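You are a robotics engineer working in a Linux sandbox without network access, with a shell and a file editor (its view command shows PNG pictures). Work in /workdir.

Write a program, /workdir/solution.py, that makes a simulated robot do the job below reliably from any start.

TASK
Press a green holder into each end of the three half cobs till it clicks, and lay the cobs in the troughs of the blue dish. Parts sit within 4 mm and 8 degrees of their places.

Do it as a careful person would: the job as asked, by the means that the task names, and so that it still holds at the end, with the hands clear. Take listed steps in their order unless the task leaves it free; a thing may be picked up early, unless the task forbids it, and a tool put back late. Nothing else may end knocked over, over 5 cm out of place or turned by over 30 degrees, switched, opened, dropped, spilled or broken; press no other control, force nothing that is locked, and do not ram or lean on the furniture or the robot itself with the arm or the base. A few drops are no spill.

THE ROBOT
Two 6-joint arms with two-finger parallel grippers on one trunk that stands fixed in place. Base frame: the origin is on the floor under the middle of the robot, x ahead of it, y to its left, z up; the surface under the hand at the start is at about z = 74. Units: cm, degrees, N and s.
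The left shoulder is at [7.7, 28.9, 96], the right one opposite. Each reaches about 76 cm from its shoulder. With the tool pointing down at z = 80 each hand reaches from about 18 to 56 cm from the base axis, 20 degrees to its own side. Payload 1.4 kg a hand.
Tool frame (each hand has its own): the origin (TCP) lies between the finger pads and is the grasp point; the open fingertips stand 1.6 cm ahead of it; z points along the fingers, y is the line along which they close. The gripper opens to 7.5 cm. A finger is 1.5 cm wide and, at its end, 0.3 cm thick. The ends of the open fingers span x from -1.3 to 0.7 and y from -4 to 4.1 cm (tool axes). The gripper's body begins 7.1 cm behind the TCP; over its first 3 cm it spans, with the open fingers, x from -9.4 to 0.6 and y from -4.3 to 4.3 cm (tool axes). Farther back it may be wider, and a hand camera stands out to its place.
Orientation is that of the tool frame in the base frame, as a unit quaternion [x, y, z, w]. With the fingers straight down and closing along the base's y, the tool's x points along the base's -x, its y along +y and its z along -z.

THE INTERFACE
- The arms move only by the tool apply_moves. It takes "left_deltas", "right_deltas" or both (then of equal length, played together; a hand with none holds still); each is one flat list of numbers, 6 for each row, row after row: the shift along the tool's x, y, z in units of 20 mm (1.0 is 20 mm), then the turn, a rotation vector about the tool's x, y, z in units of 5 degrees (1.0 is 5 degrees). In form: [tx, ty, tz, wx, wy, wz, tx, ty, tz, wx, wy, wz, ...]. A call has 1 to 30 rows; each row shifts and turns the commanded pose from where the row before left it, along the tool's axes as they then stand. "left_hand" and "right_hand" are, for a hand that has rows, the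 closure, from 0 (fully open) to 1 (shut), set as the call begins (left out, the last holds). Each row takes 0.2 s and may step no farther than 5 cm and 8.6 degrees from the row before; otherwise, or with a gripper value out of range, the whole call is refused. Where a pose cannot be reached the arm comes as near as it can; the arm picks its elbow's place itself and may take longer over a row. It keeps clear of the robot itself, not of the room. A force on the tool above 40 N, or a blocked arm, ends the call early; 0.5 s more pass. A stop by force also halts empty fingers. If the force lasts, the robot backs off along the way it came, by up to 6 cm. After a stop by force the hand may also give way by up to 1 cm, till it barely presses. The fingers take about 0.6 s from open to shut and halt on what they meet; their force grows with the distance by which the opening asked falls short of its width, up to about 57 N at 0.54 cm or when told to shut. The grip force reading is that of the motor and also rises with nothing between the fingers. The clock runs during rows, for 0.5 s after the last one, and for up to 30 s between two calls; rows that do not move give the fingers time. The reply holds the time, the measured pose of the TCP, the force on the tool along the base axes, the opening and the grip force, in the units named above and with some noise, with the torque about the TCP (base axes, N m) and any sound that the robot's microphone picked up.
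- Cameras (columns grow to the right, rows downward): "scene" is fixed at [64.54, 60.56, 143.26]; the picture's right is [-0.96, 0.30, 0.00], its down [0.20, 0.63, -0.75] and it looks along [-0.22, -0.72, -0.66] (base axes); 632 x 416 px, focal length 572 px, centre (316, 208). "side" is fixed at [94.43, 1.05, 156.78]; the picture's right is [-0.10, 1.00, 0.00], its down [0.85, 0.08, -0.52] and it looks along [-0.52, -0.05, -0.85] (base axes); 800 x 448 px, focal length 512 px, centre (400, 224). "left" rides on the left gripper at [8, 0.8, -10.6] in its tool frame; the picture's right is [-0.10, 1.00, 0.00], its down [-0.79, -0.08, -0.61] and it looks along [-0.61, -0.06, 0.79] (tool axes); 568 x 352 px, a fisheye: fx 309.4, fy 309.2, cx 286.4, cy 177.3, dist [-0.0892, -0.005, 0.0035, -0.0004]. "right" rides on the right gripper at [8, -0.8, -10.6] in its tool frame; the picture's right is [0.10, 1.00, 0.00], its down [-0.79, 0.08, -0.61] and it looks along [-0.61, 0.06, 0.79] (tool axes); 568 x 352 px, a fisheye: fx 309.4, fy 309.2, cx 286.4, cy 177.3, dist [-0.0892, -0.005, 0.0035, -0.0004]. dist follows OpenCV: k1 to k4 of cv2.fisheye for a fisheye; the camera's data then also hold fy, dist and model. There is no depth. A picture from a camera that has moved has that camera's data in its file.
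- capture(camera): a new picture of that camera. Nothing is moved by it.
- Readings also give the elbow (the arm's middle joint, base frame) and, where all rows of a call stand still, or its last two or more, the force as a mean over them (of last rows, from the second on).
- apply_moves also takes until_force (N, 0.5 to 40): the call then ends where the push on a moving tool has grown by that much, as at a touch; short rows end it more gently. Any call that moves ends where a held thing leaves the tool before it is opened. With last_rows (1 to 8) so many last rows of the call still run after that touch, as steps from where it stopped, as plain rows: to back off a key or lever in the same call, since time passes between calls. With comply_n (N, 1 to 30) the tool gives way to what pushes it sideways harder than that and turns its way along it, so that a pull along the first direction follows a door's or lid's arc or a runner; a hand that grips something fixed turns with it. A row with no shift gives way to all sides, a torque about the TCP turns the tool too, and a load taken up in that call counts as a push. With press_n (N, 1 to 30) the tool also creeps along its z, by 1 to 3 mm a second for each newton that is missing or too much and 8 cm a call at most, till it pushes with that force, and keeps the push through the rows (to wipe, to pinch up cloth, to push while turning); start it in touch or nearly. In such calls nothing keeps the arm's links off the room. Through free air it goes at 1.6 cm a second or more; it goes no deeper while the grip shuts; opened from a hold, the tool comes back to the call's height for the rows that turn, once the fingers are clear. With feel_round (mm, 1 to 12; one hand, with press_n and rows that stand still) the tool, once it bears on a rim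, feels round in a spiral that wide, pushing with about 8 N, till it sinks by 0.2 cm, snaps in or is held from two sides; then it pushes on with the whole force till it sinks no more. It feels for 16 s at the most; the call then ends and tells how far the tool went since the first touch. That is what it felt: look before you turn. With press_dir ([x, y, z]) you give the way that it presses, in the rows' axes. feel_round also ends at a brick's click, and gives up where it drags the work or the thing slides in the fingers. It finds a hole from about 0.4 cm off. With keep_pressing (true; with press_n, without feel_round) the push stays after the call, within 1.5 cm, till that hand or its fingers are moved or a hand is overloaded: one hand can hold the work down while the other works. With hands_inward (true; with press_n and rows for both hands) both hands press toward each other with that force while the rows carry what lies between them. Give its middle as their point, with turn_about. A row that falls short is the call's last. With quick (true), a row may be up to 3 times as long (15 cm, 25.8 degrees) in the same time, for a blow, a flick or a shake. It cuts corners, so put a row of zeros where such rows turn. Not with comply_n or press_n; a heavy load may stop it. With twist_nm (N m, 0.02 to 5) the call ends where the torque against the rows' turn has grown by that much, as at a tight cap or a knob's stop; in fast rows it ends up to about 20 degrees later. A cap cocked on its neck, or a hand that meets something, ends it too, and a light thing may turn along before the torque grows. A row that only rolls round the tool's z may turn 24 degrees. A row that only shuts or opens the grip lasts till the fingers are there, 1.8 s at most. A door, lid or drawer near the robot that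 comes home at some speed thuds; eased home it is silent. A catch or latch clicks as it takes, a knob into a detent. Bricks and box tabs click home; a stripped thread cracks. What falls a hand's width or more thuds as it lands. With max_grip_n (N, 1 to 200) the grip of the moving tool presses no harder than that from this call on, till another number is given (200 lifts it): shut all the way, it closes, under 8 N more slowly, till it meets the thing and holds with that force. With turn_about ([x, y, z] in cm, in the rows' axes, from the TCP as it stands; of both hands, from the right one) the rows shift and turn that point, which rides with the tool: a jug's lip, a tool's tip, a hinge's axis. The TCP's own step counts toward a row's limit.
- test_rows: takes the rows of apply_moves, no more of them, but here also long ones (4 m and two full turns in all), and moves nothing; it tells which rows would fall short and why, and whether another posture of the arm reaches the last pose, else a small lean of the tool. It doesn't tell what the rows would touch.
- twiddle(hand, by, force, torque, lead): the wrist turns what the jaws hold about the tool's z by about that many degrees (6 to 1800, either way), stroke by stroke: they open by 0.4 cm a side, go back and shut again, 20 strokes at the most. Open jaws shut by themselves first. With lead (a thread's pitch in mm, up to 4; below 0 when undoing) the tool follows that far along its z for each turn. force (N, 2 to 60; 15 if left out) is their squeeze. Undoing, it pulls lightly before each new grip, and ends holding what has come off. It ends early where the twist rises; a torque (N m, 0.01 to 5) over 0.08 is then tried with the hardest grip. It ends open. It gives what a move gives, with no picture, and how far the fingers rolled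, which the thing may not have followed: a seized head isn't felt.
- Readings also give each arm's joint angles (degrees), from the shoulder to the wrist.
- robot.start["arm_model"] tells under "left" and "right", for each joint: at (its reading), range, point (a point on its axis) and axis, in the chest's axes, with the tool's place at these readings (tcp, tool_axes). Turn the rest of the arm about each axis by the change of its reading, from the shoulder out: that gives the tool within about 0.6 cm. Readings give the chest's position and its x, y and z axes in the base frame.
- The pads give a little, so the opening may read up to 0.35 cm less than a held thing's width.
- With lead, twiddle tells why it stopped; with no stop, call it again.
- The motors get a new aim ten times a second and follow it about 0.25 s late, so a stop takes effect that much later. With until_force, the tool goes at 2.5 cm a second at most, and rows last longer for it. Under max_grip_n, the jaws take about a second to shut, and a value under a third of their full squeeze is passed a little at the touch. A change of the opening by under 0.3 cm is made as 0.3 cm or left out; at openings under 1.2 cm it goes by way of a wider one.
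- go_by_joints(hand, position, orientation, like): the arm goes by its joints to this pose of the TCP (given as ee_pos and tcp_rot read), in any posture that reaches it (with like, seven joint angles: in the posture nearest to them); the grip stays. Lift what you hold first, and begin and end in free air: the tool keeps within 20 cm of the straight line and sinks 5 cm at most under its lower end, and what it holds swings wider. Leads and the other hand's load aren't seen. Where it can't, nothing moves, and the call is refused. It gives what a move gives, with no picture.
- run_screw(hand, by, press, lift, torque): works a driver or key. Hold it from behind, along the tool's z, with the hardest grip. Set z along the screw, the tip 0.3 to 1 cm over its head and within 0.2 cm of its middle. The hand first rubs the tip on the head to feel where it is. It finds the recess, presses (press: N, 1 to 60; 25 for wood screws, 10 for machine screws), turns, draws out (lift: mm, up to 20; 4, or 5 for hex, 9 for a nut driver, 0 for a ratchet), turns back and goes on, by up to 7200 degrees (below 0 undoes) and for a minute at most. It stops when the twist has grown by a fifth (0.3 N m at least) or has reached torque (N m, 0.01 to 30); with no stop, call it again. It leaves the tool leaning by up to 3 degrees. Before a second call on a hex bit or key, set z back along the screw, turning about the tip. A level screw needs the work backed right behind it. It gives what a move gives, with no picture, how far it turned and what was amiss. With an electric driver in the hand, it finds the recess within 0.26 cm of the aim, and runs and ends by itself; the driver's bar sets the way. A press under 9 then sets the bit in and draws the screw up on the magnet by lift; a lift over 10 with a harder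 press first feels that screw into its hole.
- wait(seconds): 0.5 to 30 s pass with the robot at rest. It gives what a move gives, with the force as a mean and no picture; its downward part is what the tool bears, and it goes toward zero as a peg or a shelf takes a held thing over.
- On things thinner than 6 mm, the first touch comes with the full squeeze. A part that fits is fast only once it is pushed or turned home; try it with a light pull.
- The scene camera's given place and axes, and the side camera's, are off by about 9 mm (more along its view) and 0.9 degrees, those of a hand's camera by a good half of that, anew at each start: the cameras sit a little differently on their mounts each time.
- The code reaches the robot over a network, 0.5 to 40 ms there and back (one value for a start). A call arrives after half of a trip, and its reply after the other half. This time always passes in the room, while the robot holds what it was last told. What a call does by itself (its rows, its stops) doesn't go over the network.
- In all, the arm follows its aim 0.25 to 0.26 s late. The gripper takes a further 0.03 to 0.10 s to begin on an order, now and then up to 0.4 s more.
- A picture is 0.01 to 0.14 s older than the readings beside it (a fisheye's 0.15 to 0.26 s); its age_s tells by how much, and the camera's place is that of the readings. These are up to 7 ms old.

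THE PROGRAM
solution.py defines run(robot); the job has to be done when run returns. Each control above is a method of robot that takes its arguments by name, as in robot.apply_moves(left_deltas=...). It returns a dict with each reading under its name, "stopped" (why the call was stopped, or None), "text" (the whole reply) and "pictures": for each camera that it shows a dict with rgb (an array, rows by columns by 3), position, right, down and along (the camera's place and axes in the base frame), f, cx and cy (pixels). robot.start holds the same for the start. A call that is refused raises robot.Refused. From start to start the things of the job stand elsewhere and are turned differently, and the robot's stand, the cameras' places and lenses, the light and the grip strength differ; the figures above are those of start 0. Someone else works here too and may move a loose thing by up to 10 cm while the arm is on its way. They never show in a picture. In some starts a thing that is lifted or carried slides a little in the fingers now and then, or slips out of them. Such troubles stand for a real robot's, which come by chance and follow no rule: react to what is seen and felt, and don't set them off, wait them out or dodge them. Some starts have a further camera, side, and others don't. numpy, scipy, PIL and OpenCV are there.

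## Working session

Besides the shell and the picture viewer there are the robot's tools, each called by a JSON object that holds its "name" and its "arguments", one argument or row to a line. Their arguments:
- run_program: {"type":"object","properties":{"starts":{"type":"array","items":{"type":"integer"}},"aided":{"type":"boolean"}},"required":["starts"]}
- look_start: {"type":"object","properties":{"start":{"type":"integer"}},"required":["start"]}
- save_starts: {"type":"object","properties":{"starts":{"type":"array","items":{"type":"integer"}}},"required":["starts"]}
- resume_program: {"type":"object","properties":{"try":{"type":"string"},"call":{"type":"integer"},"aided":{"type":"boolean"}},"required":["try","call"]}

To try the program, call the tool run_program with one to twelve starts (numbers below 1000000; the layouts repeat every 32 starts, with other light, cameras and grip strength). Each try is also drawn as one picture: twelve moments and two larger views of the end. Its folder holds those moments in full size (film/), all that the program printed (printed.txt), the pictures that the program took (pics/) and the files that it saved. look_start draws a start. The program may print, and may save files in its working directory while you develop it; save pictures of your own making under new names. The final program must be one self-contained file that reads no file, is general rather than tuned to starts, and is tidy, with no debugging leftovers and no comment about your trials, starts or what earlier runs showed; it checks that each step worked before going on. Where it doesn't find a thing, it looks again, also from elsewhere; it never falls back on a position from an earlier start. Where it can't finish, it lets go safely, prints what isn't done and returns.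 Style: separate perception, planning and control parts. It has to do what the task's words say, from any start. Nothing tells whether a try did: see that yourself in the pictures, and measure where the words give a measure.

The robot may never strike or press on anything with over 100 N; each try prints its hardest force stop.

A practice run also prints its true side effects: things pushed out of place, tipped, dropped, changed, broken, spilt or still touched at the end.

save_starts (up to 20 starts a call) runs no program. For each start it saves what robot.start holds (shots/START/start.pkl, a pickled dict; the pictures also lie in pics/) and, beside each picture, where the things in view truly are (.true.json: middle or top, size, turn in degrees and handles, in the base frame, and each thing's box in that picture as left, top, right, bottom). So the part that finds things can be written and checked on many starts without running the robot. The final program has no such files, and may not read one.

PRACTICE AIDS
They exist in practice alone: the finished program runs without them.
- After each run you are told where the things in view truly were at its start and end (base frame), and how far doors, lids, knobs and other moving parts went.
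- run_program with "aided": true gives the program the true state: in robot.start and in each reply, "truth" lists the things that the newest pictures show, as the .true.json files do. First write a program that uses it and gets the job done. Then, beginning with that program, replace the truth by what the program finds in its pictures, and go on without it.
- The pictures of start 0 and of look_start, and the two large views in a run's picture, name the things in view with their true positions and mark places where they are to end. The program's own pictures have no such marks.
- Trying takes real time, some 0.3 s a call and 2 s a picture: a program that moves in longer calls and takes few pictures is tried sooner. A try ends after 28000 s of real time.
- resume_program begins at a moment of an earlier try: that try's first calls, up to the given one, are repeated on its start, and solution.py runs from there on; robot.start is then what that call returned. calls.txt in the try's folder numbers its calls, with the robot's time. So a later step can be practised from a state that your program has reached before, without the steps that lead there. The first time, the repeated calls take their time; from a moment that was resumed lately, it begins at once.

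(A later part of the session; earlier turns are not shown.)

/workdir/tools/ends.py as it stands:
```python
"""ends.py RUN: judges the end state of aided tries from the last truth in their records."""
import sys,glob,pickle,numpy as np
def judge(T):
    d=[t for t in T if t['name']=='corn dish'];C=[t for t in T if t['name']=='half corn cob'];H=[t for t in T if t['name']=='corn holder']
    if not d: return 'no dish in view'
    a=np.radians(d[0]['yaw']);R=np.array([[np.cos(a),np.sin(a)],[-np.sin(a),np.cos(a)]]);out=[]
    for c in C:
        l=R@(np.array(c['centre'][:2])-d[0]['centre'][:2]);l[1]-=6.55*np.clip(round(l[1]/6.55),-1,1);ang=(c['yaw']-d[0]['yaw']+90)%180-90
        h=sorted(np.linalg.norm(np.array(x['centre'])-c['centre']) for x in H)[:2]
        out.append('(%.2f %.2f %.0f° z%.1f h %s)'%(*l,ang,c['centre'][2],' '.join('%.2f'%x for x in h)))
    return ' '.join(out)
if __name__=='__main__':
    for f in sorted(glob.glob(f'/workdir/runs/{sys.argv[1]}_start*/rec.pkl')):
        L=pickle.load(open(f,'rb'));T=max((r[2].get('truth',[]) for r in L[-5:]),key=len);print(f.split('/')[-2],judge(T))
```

{"name": "run_program", "arguments": {
  "starts": [2,14,31,5,6,9,10,11],
  "aided": true
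}}

```text
start 2: the program ran to its end; ended at 853 s after 503 calls; force stops 0; side effects: none; picture: runs/022_start2/film.png
truly, at the start (base frame, cm): corn dish middle [51.8, -11.7, 75.0], turned -135.0 degrees; half corn cob middle [56.2, 13.9, 76.2], turned 91.0 degrees; half corn cob middle [42.4, 2.9, 76.2], turned -113.0 degrees; half corn cob middle [30.6, -9.3, 76.2], turned 49.0 degrees; corn holder middle [65.8, 6.0, 74.9], turned -114.0 degrees; corn holder middle [59.6, -1.4, 74.9], turned -65.0 degrees; corn holder middle [72.3, -1.8, 74.9], turned -144.0 degrees; corn holder middle [37.1, -15.9, 74.9], turned -24.0 degrees; corn holder middle [32.9, -28.9, 74.9], turned 45.0 degrees; corn holder middle [45.6, -28.0, 74.9], turned 52.0 degrees; crooked bamboo piece middle [19.6, -27.5, 75.0], turned -45.0 degrees; zigzag bamboo piece middle [27.8, -37.0, 75.0], turned -133.0 degrees; tee bamboo piece middle [17.0, -39.3, 75.0], turned -47.0 degrees; leaflet middle [69.4, -26.1, 87.3], turned -135.0 degrees; thick bamboo piece middle [25.1, -47.4, 75.0], turned 41.0 degrees
truly, at the end (base frame, cm): corn dish middle [51.8, -11.7, 75.0], turned -135.0 degrees; half corn cob middle [47.2, -7.0, 76.9], turned -135.0 degrees; half corn cob middle [51.8, -11.7, 76.9], turned -135.0 degrees; half corn cob middle [56.4, -16.3, 76.9], turned 45.0 degrees; corn holder middle [60.8, -11.9, 76.9], turned 135.0 degrees; corn holder middle [56.2, -7.3, 76.9], turned -45.0 degrees; corn holder middle [52.0, -20.7, 76.9], turned -45.0 degrees; corn holder middle [47.4, -16.1, 76.9], turned -45.0 degrees; corn holder middle [51.6, -2.6, 76.9], turned -45.0 degrees; corn holder middle [42.8, -11.4, 76.9], turned -45.0 degrees; zigzag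 bamboo piece middle [27.8, -37.0, 75.0], turned -133.0 degrees; crooked bamboo piece middle [19.6, -27.5, 75.0], turned -45.0 degrees; tee bamboo piece middle [17.0, -39.3, 75.0], turned -47.0 degrees; thick bamboo piece middle [25.1, -47.4, 75.0], turned 41.0 degrees; leaflet middle [69.4, -26.1, 87.3], turned -135.0 degrees; iron frame middle [11.0, -54.8, 74.9], turned -135.0 degrees
cpu 67 snaps 6 ['Done.']

start 14: the program ran to its end; ended at 768 s after 469 calls; force stops 0; side effects: none; picture: runs/022_start14/film.png
truly, at the start (base frame, cm): corn dish middle [50.1, 35.7, 75.0], turned -86.0 degrees; half corn cob middle [34.1, 53.4, 76.2], turned -107.0 degrees; half corn cob middle [32.2, 32.5, 76.2], turned -100.0 degrees; half corn cob middle [33.6, 14.0, 76.2], turned -36.0 degrees; corn holder middle [42.8, 56.0, 74.9], turned -46.0 degrees; corn holder middle [49.5, 47.9, 74.9], turned -14.0 degrees; corn holder middle [52.4, 56.5, 74.9], turned -136.0 degrees; corn holder middle [44.9, 22.8, 74.9], turned -4.0 degrees; corn holder middle [56.1, 7.2, 74.9], turned 92.0 degrees; corn holder middle [55.3, 16.6, 74.9], turned 130.0 degrees; crooked bamboo piece middle [38.3, -0.6, 75.0], turned 0.0 degrees; hooked bamboo piece middle [34.3, -9.5, 75.0], turned -86.0 degrees; tee bamboo piece middle [44.8, -10.8, 75.0], turned -2.0 degrees; long bamboo piece middle [37.1, -19.8, 75.0], turned -87.0 degrees; zigzag bamboo piece middle [50.8, -1.5, 75.0], turned -88.0 degrees; thick bamboo piece middle [56.3, -10.8, 75.0], turned 86.0 degrees
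truly, at the end (base frame, cm): corn dish middle [50.1, 35.7, 75.0], turned -86.0 degrees; half corn cob middle [50.2, 35.7, 76.9], turned -86.0 degrees; half corn cob middle [56.8, 36.2, 77.0], turned -86.0 degrees; half corn cob middle [43.4, 35.5, 76.9], turned -86.0 degrees; corn holder middle [43.0, 41.7, 76.9], turned 4.0 degrees; corn holder middle [49.8, 41.9, 76.9], turned -176.0 degrees; corn holder middle [43.8, 29.3, 76.9], turned 4.0 degrees; corn holder middle [56.4, 42.4, 77.0], turned -176.0 degrees; corn holder middle [57.2, 30.0, 77.0], turned -176.0 degrees; corn holder middle [50.6, 29.5, 76.9], turned -176.0 degrees; square bamboo piece middle [36.0, -33.2, 75.0], turned -82.0 degrees; long bamboo piece middle [37.1, -19.8, 75.0], turned -87.0 degrees; stepped bamboo piece middle [43.8, -41.2, 75.0], turned -93.0 degrees; iron frame middle [51.5, -26.0, 74.9], turned -90.0 degrees; hooked bamboo piece middle [34.3, -9.5, 75.0], turned -86.0 degrees; tee bamboo piece middle [44.8, -10.8, 75.0], turned -2.0 degrees
cpu 37 snaps 6 ['Done.']

start 31: the program ran to its end; ended at 810 s after 488 calls; force stops 0; side effects: none; picture: runs/022_start31/film.png
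truly, at the start (base frame, cm): corn dish middle [40.5, 43.1, 75.0], turned -90.0 degrees; half corn cob middle [25.3, 58.2, 76.2], turned -93.0 degrees; half corn cob middle [22.4, 42.7, 76.2], turned 119.0 degrees; half corn cob middle [25.0, 23.3, 76.2], turned 165.0 degrees; corn holder middle [40.0, 62.0, 74.9], turned -64.0 degrees; corn holder middle [33.6, 55.9, 74.9], turned 5.0 degrees; corn holder middle [45.9, 63.6, 74.9], turned -93.0 degrees; corn holder middle [36.0, 30.2, 74.9], turned 25.0 degrees; corn holder middle [39.8, 15.8, 74.9], turned 66.0 degrees; corn holder middle [47.0, 17.4, 74.9], turned 121.0 degrees; crooked bamboo piece middle [28.3, 4.4, 75.0], turned 0.0 degrees; hooked bamboo piece middle [24.3, -4.5, 75.0], turned -86.0 degrees; tee bamboo piece middle [34.8, -5.8, 75.0], turned -2.0 degrees; zigzag bamboo piece middle [40.8, 3.5, 75.0], turned -88.0 degrees; long bamboo piece middle [27.1, -14.8, 75.0], turned -87.0 degrees; thick bamboo piece middle [46.3, -5.8, 75.0], turned 86.0 degrees
truly, at the end (base frame, cm): corn dish middle [40.5, 43.1, 75.0], turned -90.0 degrees; half corn cob middle [47.1, 43.2, 76.9], turned -90.0 degrees; half corn cob middle [34.0, 43.4, 76.9], turned -90.0 degrees; half corn cob middle [40.6, 43.2, 76.9], turned -90.0 degrees; corn holder middle [34.0, 49.6, 76.9], turned 0.0 degrees; corn holder middle [40.6, 49.5, 76.9], turned 0.0 degrees; corn holder middle [34.0, 37.2, 76.9], turned 180.0 degrees; corn holder middle [40.5, 37.0, 76.9], turned 180.0 degrees; corn holder middle [47.1, 37.0, 76.9], turned -180.0 degrees; corn holder middle [47.1, 49.4, 76.9], turned -180.0 degrees; stepped bamboo piece middle [33.8, -36.2, 75.0], turned -93.0 degrees; square bamboo piece middle [26.0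, -28.2, 75.0], turned -82.0 degrees; iron frame middle [41.5, -21.0, 74.9], turned -90.0 degrees; notched bamboo piece middle [45.8, -36.2, 75.0], turned 3.0 degrees; long bamboo piece middle [27.1, -14.8, 75.0], turned -87.0 degrees; tee bamboo piece middle [34.8, -5.8, 75.0], turned -2.0 degrees
cpu 41 snaps 6 ['Trouble: a holder is not where it was', 'Done.']

start 5: the program ran to its end; ended at 1600 s after 1163 calls; force stops 0; side effects: cob is still touched; cob holder2 is still touched; picture: runs/022_start5/film.png
truly, at the start (base frame, cm): corn dish middle [56.8, -1.6, 75.0], turned -135.0 degrees; half corn cob middle [57.8, 24.0, 76.2], turned 46.0 degrees; half corn cob middle [45.0, 14.7, 76.2], turned -129.0 degrees; half corn cob middle [29.2, -3.7, 76.2], turned -49.0 degrees; corn holder middle [68.0, 19.1, 74.9], turned -119.0 degrees; corn holder middle [65.4, 7.6, 74.9], turned -62.0 degrees; corn holder middle [75.6, 14.2, 74.9], turned -148.0 degrees; corn holder middle [42.1, -7.7, 74.9], turned -14.0 degrees; corn holder middle [33.7, -15.8, 74.9], turned 24.0 degrees; corn holder middle [45.1, -21.8, 74.9], turned 66.0 degrees; leaflet middle [30.2, -59.9, 87.3], turned -135.0 degrees; thick bamboo piece middle [28.6, -36.8, 75.0], turned 41.0 degrees; iron frame middle [14.5, -44.2, 74.9], turned -135.0 degrees; tee bamboo piece middle [20.5, -28.7, 75.0], turned -47.0 degrees; zigzag bamboo piece middle [31.3, -26.4, 75.0], turned -133.0 degrees; notched bamboo piece middle [6.8, -58.0, 75.0], turned -42.0 degrees
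truly, at the end (base frame, cm): corn dish middle [56.8, -1.6, 75.0], turned -135.0 degrees; half corn cob middle [29.9, -2.1, 76.3], turned 47.0 degrees; half corn cob middle [46.2, -4.0, 82.4], turned -62.0 degrees; half corn cob middle [61.3, -6.3, 77.0], turned -135.0 degrees; corn holder middle [56.9, -10.7, 76.9], turned -45.0 degrees; corn holder middle [65.7, -1.9, 76.9], turned 135.0 degrees; corn holder middle [41.5, 6.3, 86.8], turned -133.0 degrees; corn holder middle [49.0, -9.3, 80.8], turned 12.0 degrees; corn holder middle [33.7, -15.8, 74.9], turned 24.0 degrees; corn holder middle [45.1, -21.8, 74.9], turned 66.0 degrees; crooked bamboo piece middle [23.1, -16.9, 75.0], turned -45.0 degrees; zigzag bamboo piece middle [31.3, -26.4, 75.0], turned -133.0 degrees; leaflet middle [72.6, -17.4, 87.3], turned -135.0 degrees; tee bamboo piece middle [20.5, -28.7, 75.0], turned -47.0 degrees; thick bamboo piece middle [28.6, -36.8, 75.0], turned 41.0 degrees; hooked bamboo piece middle [14.0, -20.4, 75.0], turned -131.0 degrees
cpu 83 snaps 3 ['Trouble: a cob is not where it was', 'Trouble: the holder did not click in', 'Trouble: the holder did not click in', 'Trouble: the holder did not click in', 'Trouble: the holder did not click in', 'Trouble: the holder did not click in', 'Trouble: stopped in row 5 (right hand): the arm was blocked; the comma', 'Trouble: the holder did not click in']

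start 6: the program ran to its end; ended at 813 s after 494 calls; force stops 0; side effects: none; picture: runs/022_start6/film.png
truly, at the start (base frame, cm): corn dish middle [54.2, -10.1, 75.0], turned -128.0 degrees; half corn cob middle [54.2, 14.4, 76.2], turned 117.0 degrees; half corn cob middle [39.8, -0.8, 76.2], turned -138.0 degrees; half corn cob middle [30.2, -9.5, 76.2], turned -99.0 degrees; corn holder middle [65.4, 5.5, 74.9], turned -123.0 degrees; corn holder middle [59.5, 0.4, 74.9], turned -42.0 degrees; corn holder middle [71.9, 3.3, 74.9], turned -165.0 degrees; corn holder middle [42.8, -16.3, 74.9], turned -38.0 degrees; corn holder middle [31.5, -26.6, 74.9], turned -4.0 degrees; corn holder middle [40.9, -30.3, 74.9], turned 51.0 degrees; crooked bamboo piece middle [19.6, -27.5, 75.0], turned -45.0 degrees; zigzag bamboo piece middle [27.8, -37.0, 75.0], turned -133.0 degrees; tee bamboo piece middle [17.0, -39.3, 75.0], turned -47.0 degrees; thick bamboo piece middle [25.1, -47.4, 75.0], turned 41.0 degrees; leaflet middle [69.1, -28.1, 87.3], turned -135.0 degrees
truly, at the end (base frame, cm): corn dish middle [54.2, -10.1, 75.0], turned -128.0 degrees; half corn cob middle [48.9, -6.0, 76.9], turned 52.0 degrees; half corn cob middle [59.3, -14.1, 76.9], turned -128.0 degrees; half corn cob middle [54.2, -10.1, 76.9], turned -128.0 degrees; corn holder middle [55.5, -19.0, 76.9], turned -38.0 degrees; corn holder middle [58.0, -5.2, 76.9], turned 142.0 degrees; corn holder middle [63.1, -9.2, 76.9], turned -38.0 degrees; corn holder middle [50.4, -15.0, 76.9], turned -38.0 degrees; corn holder middle [52.7, -1.1, 76.9], turned -38.0 degrees; corn holder middle [45.1, -10.9, 76.9], turned -38.0 degrees; zigzag bamboo piece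 middle [27.8, -37.0, 75.0], turned -133.0 degrees; crooked bamboo piece middle [19.6, -27.5, 75.0], turned -45.0 degrees; tee bamboo piece middle [17.0, -39.3, 75.0], turned -47.0 degrees; thick bamboo piece middle [25.1, -47.4, 75.0], turned 41.0 degrees; leaflet middle [69.1, -28.1, 87.3], turned -135.0 degrees; iron frame middle [11.0, -54.8, 74.9], turned -135.0 degrees
cpu 55 snaps 6 ['Done.']

start 9: the program ran to its end; ended at 775 s after 500 calls; force stops 0; side effects: none; picture: runs/022_start9/film.png
truly, at the start (base frame, cm): corn dish middle [56.1, -1.9, 75.0], turned -131.0 degrees; half corn cob middle [54.3, 21.8, 76.2], turned -164.0 degrees; half corn cob middle [43.1, 11.1, 76.2], turned -138.0 degrees; half corn cob middle [32.1, -5.3, 76.2], turned 45.0 degrees; corn holder middle [61.4, 17.4, 74.9], turned -113.0 degrees; corn holder middle [69.8, 0.3, 74.9], turned -54.0 degrees; corn holder middle [69.7, 15.7, 74.9], turned -158.0 degrees; corn holder middle [44.0, -9.3, 74.9], turned -21.0 degrees; corn holder middle [36.2, -12.8, 74.9], turned 50.0 degrees; corn holder middle [42.3, -19.3, 74.9], turned 85.0 degrees; crooked bamboo piece middle [23.1, -16.9, 75.0], turned -45.0 degrees; zigzag bamboo piece middle [31.3, -26.4, 75.0], turned -133.0 degrees; tee bamboo piece middle [20.5, -28.7, 75.0], turned -47.0 degrees; hooked bamboo piece middle [14.0, -20.4, 75.0], turned -131.0 degrees; thick bamboo piece middle [28.6, -36.8, 75.0], turned 41.0 degrees; iron frame middle [14.5, -44.2, 74.9], turned -135.0 degrees
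truly, at the end (base frame, cm): corn dish middle [56.1, -1.9, 75.0], turned -130.0 degrees; half corn cob middle [51.1, 2.4, 77.0], turned -131.0 degrees; half corn cob middle [60.9, -6.3, 76.9], turned -131.0 degrees; half corn cob middle [56.0, -1.9, 76.9], turned 51.0 degrees; corn holder middle [52.1, -6.8, 76.9], turned -39.0 degrees; corn holder middle [47.1, -2.4, 77.0], turned 139.0 degrees; corn holder middle [55.1, 7.1, 77.0], turned -40.0 degrees; corn holder middle [59.9, 2.9, 76.9], turned 141.0 degrees; corn holder middle [56.9, -11.0, 76.9], turned -41.0 degrees; corn holder middle [64.9, -1.5, 76.9], turned -41.0 degrees; zigzag bamboo piece middle [31.3, -26.4, 75.0], turned -133.0 degrees; thick bamboo piece middle [28.6, -36.8, 75.0], turned 41.0 degrees; tee bamboo piece middle [20.5, -28.7, 75.0], turned -47.0 degrees; crooked bamboo piece middle [23.1, -16.9, 75.0], turned -45.0 degrees; hooked bamboo piece middle [14.0, -20.4, 75.0], turned -131.0 degrees; leaflet middle [30.2, -59.9, 87.3], turned -135.0 degrees
cpu 43 snaps 6 ['Done.']

start 10: the program ran to its end; ended at 783 s after 488 calls; force stops 0; side effects: none; picture: runs/022_start10/film.png
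truly, at the start (base frame, cm): corn dish middle [53.4, -2.4, 75.0], turned -132.0 degrees; half corn cob middle [56.3, 22.6, 76.2], turned 88.0 degrees; half corn cob middle [44.5, 10.8, 76.2], turned -132.0 degrees; half corn cob middle [28.1, -11.4, 76.2], turned 144.0 degrees; corn holder middle [60.8, 14.1, 74.9], turned -129.0 degrees; corn holder middle [62.9, 8.0, 74.9], turned -63.0 degrees; corn holder middle [71.3, 11.5, 74.9], turned -129.0 degrees; corn holder middle [37.8, -10.1, 74.9], turned -4.0 degrees; corn holder middle [38.1, -20.2, 74.9], turned 38.0 degrees; corn holder middle [45.1, -23.6, 74.9], turned 54.0 degrees; crooked bamboo piece middle [19.6, -20.4, 75.0], turned -45.0 degrees; zigzag bamboo piece middle [27.8, -29.9, 75.0], turned -133.0 degrees; tee bamboo piece middle [17.0, -32.2, 75.0], turned -47.0 degrees; thick bamboo piece middle [25.1, -40.4, 75.0], turned 41.0 degrees; leaflet middle [67.4, -22.0, 87.3], turned -136.0 degrees
truly, at the end (base frame, cm): corn dish middle [53.4, -2.4, 75.0], turned -132.0 degrees; half corn cob middle [53.5, -2.4, 77.0], turned 48.0 degrees; half corn cob middle [58.4, -6.7, 76.9], turned -131.0 degrees; half corn cob middle [48.3, 1.9, 76.9], turned 49.0 degrees; corn holder middle [54.3, -11.4, 76.9], turned -41.0 degrees; corn holder middle [62.5, -2.0, 76.9], turned 139.0 degrees; corn holder middle [52.4, 6.6, 76.9], turned 139.0 degrees; corn holder middle [44.2, -2.7, 76.9], turned -41.0 degrees; corn holder middle [57.7, 2.2, 77.0], turned 138.0 degrees; corn holder middle [49.4, -7.0, 77.0], turned -42.0 degrees; zigzag bamboo piece middle [27.8, -29.9, 75.0], turned -133.0 degrees; thick bamboo piece middle [25.1, -40.4, 75.0], turned 41.0 degrees; tee bamboo piece middle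 [17.0, -32.2, 75.0], turned -47.0 degrees; crooked bamboo piece middle [19.6, -20.4, 75.0], turned -45.0 degrees; leaflet middle [26.6, -63.4, 87.3], turned -135.0 degrees; iron frame middle [11.0, -47.7, 74.9], turned -135.0 degrees
cpu 49 snaps 6 ['Done.']

start 11: the program ran to its end; ended at 693 s after 429 calls; force stops 0; side effects: none; picture: runs/022_start11/film.png
truly, at the start (base frame, cm): corn dish middle [50.0, -8.7, 75.0], turned -133.0 degrees; half corn cob middle [54.8, 15.9, 76.2], turned -127.0 degrees; half corn cob middle [39.3, 7.1, 76.2], turned 66.0 degrees; half corn cob middle [26.5, -3.8, 76.2], turned -118.0 degrees; corn holder middle [45.6, 15.8, 74.9], turned -137.0 degrees; corn holder middle [61.0, -1.0, 74.9], turned -90.0 degrees; corn holder middle [63.0, 9.4, 74.9], turned -153.0 degrees; corn holder middle [31.9, -12.4, 74.9], turned -34.0 degrees; corn holder middle [37.5, -18.1, 74.9], turned 0.0 degrees; corn holder middle [43.2, -27.1, 74.9], turned 79.0 degrees; zigzag bamboo piece middle [24.3, -33.4, 75.0], turned -133.0 degrees; crooked bamboo piece middle [16.1, -24.0, 75.0], turned -45.0 degrees; leaflet middle [65.5, -24.5, 87.3], turned -135.0 degrees; thick bamboo piece middle [21.6, -43.9, 75.0], turned 41.0 degrees
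truly, at the end (base frame, cm): corn dish middle [50.0, -8.7, 75.0], turned -133.0 degrees; half corn cob middle [50.0, -8.8, 77.0], turned -133.0 degrees; half corn cob middle [54.8, -13.3, 76.9], turned 46.0 degrees; half corn cob middle [45.1, -4.2, 76.9], turned 47.0 degrees; corn holder middle [50.5, -17.8, 76.9], turned -44.0 degrees; corn holder middle [54.3, -4.3, 76.9], turned -43.0 degrees; corn holder middle [59.1, -8.8, 76.9], turned 136.0 degrees; corn holder middle [40.8, -8.7, 76.9], turned 137.0 degrees; corn holder middle [45.7, -13.3, 76.9], turned -43.0 degrees; corn holder middle [49.3, 0.3, 76.9], turned -43.0 degrees; zigzag bamboo piece middle [24.3, -33.4, 75.0], turned -133.0 degrees; thick bamboo piece middle [21.6, -43.9, 75.0], turned 41.0 degrees; crooked bamboo piece middle [16.1, -24.0, 75.0], turned -45.0 degrees; tee bamboo piece middle [13.4, -35.8, 75.0], turned -47.0 degrees; leaflet middle [65.5, -24.5, 87.3], turned -135.0 degrees; iron frame middle [7.4, -51.3, 74.9], turned -135.0 degrees
cpu 40 snaps 6 ['Trouble: a holder is not where it was', 'Done.']
```

```bash
cd /workdir && python3 tools/ends.py 022; wc runs/022_start5/log.txt; cat src/dev.py | head -80
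```

```text
022_start10 (-0.07 0.07 0° z77.0 h 6.16 6.23) (-0.15 0.04 1° z76.9 h 6.24 6.24) (0.22 -0.12 1° z76.9 h 6.16 6.24)
022_start11 (0.07 0.07 0° z77.0 h 6.22 6.22) (0.09 0.10 -1° z76.9 h 6.22 6.22) (0.05 -0.10 0° z76.9 h 6.16 6.22)
022_start14 (0.01 0.10 0° z76.9 h 6.21 6.21) (-0.03 0.17 0° z77.0 h 6.21 6.21) (-0.27 -0.15 0° z76.9 h 6.21 6.21)
022_start2 (-0.07 -0.03 0° z76.9 h 6.22 6.22) (0.00 0.00 0° z76.9 h 6.22 6.22) (0.00 -0.04 0° z76.9 h 6.22 6.22)
022_start31 (-0.10 0.05 0° z76.9 h 6.20 6.20) (-0.30 0.05 0° z76.9 h 6.20 6.20) (-0.10 0.10 0° z76.9 h 6.20 6.30)
022_start5 (19.37 -12.12 2° z76.3 h 14.29 17.76) (9.19 0.75 73° z82.4 h 6.20 12.15) (0.14 -0.04 0° z77.0 h 6.22 6.22)
022_start6 (0.03 -0.15 0° z76.9 h 6.20 6.20) (0.01 -0.07 0° z76.9 h 6.20 6.20) (0.00 0.00 0° z76.9 h 6.20 6.20)
022_start9 (-0.08 -0.04 -1° z77.0 h 6.17 6.25) (0.29 -0.04 -1° z76.9 h 6.17 6.25) (0.06 -0.08 1° z76.9 h 6.18 6.26)
  275  3339 27670 runs/022_start5/log.txt

import pickle as _pk, traceback as _tb
np.set_printoptions(precision=2, suppress=True, linewidth=220)
_KIND = {'corn dish': DISH, 'half corn cob': COB, 'corn holder': HOLDER}


class _Rec:
    def __init__(s, robot):
        s.r = robot; s.start = robot.start; s.Refused = robot.Refused; s.log = []; s.last = robot.start
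        s.log.append(('start', {}, s.strip(robot.start)))
    def strip(s, d):
        o = dict(d); o['pictures'] = {c: dict(p, rgb=cv2.imencode('.png', p['rgb'])[1]) for c, p in d.get('pictures', {}).items()}
        return o
    def __getattr__(s, n):
        def f(**k):
            d = getattr(s.r, n)(**k); s.last = dict(s.last, **d); s.log.append((n, k, s.strip(d)))
            for l in d.get('text', '').split('\n'):
                if l.startswith('heard') or l.startswith('stopped') or 'short' in l or 'reach' in l: print('   !', len(s.log) - 1, l[:200])
            return d
        return f


def _truth(rec, thing):
    T = [t for t in rec.last.get('truth', []) if _KIND.get(t['name']) is thing.kind]
    if not T: return ''
    c = (thing.place() @ shift(1.1 * (thing.kind is HOLDER)))[:3, 3]
    t = min(T, key=lambda t: np.linalg.norm(t['centre'] - c))
    return f" true-est {t['centre'] - c}"


def _instrument(job, rec, after=None):
    sc = job.scene
    def nm(a):
        if isinstance(a, Arm): return a.name[0].upper()
        if isinstance(a, Thing): return a.kind.name[0] + str(a.pose.slot.start // 6) + str(a.place()[:2, 3].round(0))
        if isinstance(a, Grip): return 'slant%.0f/open%.1f/sc%.1f' % (a.slant, a.opening, a.score)
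        return ''
    def wrap(o, name, post=None, pre=True):
        f = getattr(o, name)
        def g(*a, **k):
            if pre: print('%d t%.0f' % (len(rec.log), rec.last['time']), name, *filter(None, map(nm, a)), flush=True)
            try: return f(*a, **k)
            finally:
                if post: post(*a)
        setattr(o, name, g)
    for n in ('take', 'press', 'lay', 'rake', 'set_aside', 'carry', 'recover', 'review'): wrap(job, n)
    show = lambda *a: print('   things', ' '.join('%s%s' % (nm(t), 'v%.1f' % t.pin_votes if t.kind is HOLDER else '') for t in sc.things), 'missing', [t.kind.name for t in sc.missing])
    at = sc.attach
    def attach(t, a): at(t, a); print('   attach', t.pose.value[[0, 2], 3], 't%.1f' % np.degrees(np.arcsin(t.pose.value[2, 0])))
    sc.attach = attach
    wrap(job, 'survey', show); wrap(job, 'hunt', show)
    wrap(job, 'check_lying', lambda a, t, *_: print('   lying', len(rec.log) - 1, t.kind.name, 'm%.2f' % t.match, 'v%.2f' % t.pin_votes if t.kind is HOLDER else '', _truth(rec, t), 'misfit %.2f %.1f' % tuple(sc.misfit(t) / np.array([1, DEG])) if len(t.holders) == 2 else ''), False)
    wrap(job, 'check_held', lambda a: a.load and (a.load.kind is COB or sc.other(a).load) and print('   held', len(rec.log) - 1, a.load.kind.name, 'm%.2f' % a.load.match, 'w%.2f' % a.opening, a.load.pose.value[[0, 2], 3], 't%.1f' % np.degrees(np.arcsin(a.load.pose.value[2, 0])), _truth(rec, a.load), 'hole', *job.hole, *(['other m%.2f' % sc.other(a).load.match] if sc.other(a).load else [])), False)
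    push = Press.push
    def p(self, f, d):
        r = push(self, f, d); TR.append('%.0f:%.2f' % (f, r[0]) + ('(%.1f,%.1f)' % tuple(r[1:]) if np.hypot(*r[1:]) > .15 or f == 0 else '')); return r
    Press.push = p; TR = []
    def flush(*a):
        if TR: print('   push', *TR); TR.clear()
    lu = job.line_up
    job.line_up = lambda *a: (flush(), lu(*a))
    wrap(job, 'insert', flush, False)
    st = job.driver.settle
    def settle(a, tol):
        n = len(rec.log)
        try: st(a, tol)
        finally:
            if len(rec.log) - n > 5: print('   settle', n, len(rec.log) - n, (a.tool() - a.tool(job.driver.goals[a]))[:3, 3], np.degrees(job.driver.trims[a]).round(1))
    job.driver.settle = settle; job.hole = []
    fh = sc.find_holes
    def holes(pic):
        r = fh(pic); job.hole = [(px - pic.pixels((c.place() @ mouth(e))[None, :3, 3])[0]).round(1) for c, e, px in r] if getattr(job, 'hp', None) is not pic else job.hole; job.hp = pic; return r
    sc.find_holes = holes


def run(robot):
    _watchdog(2400)
    rec = _Rec(robot); job = Job(rec); _instrument(job, rec); t0 = _time.process_time()
    import contextlib
    with open('log.txt', 'w', buffering=1) as f, contextlib.redirect_stdout(f):
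```

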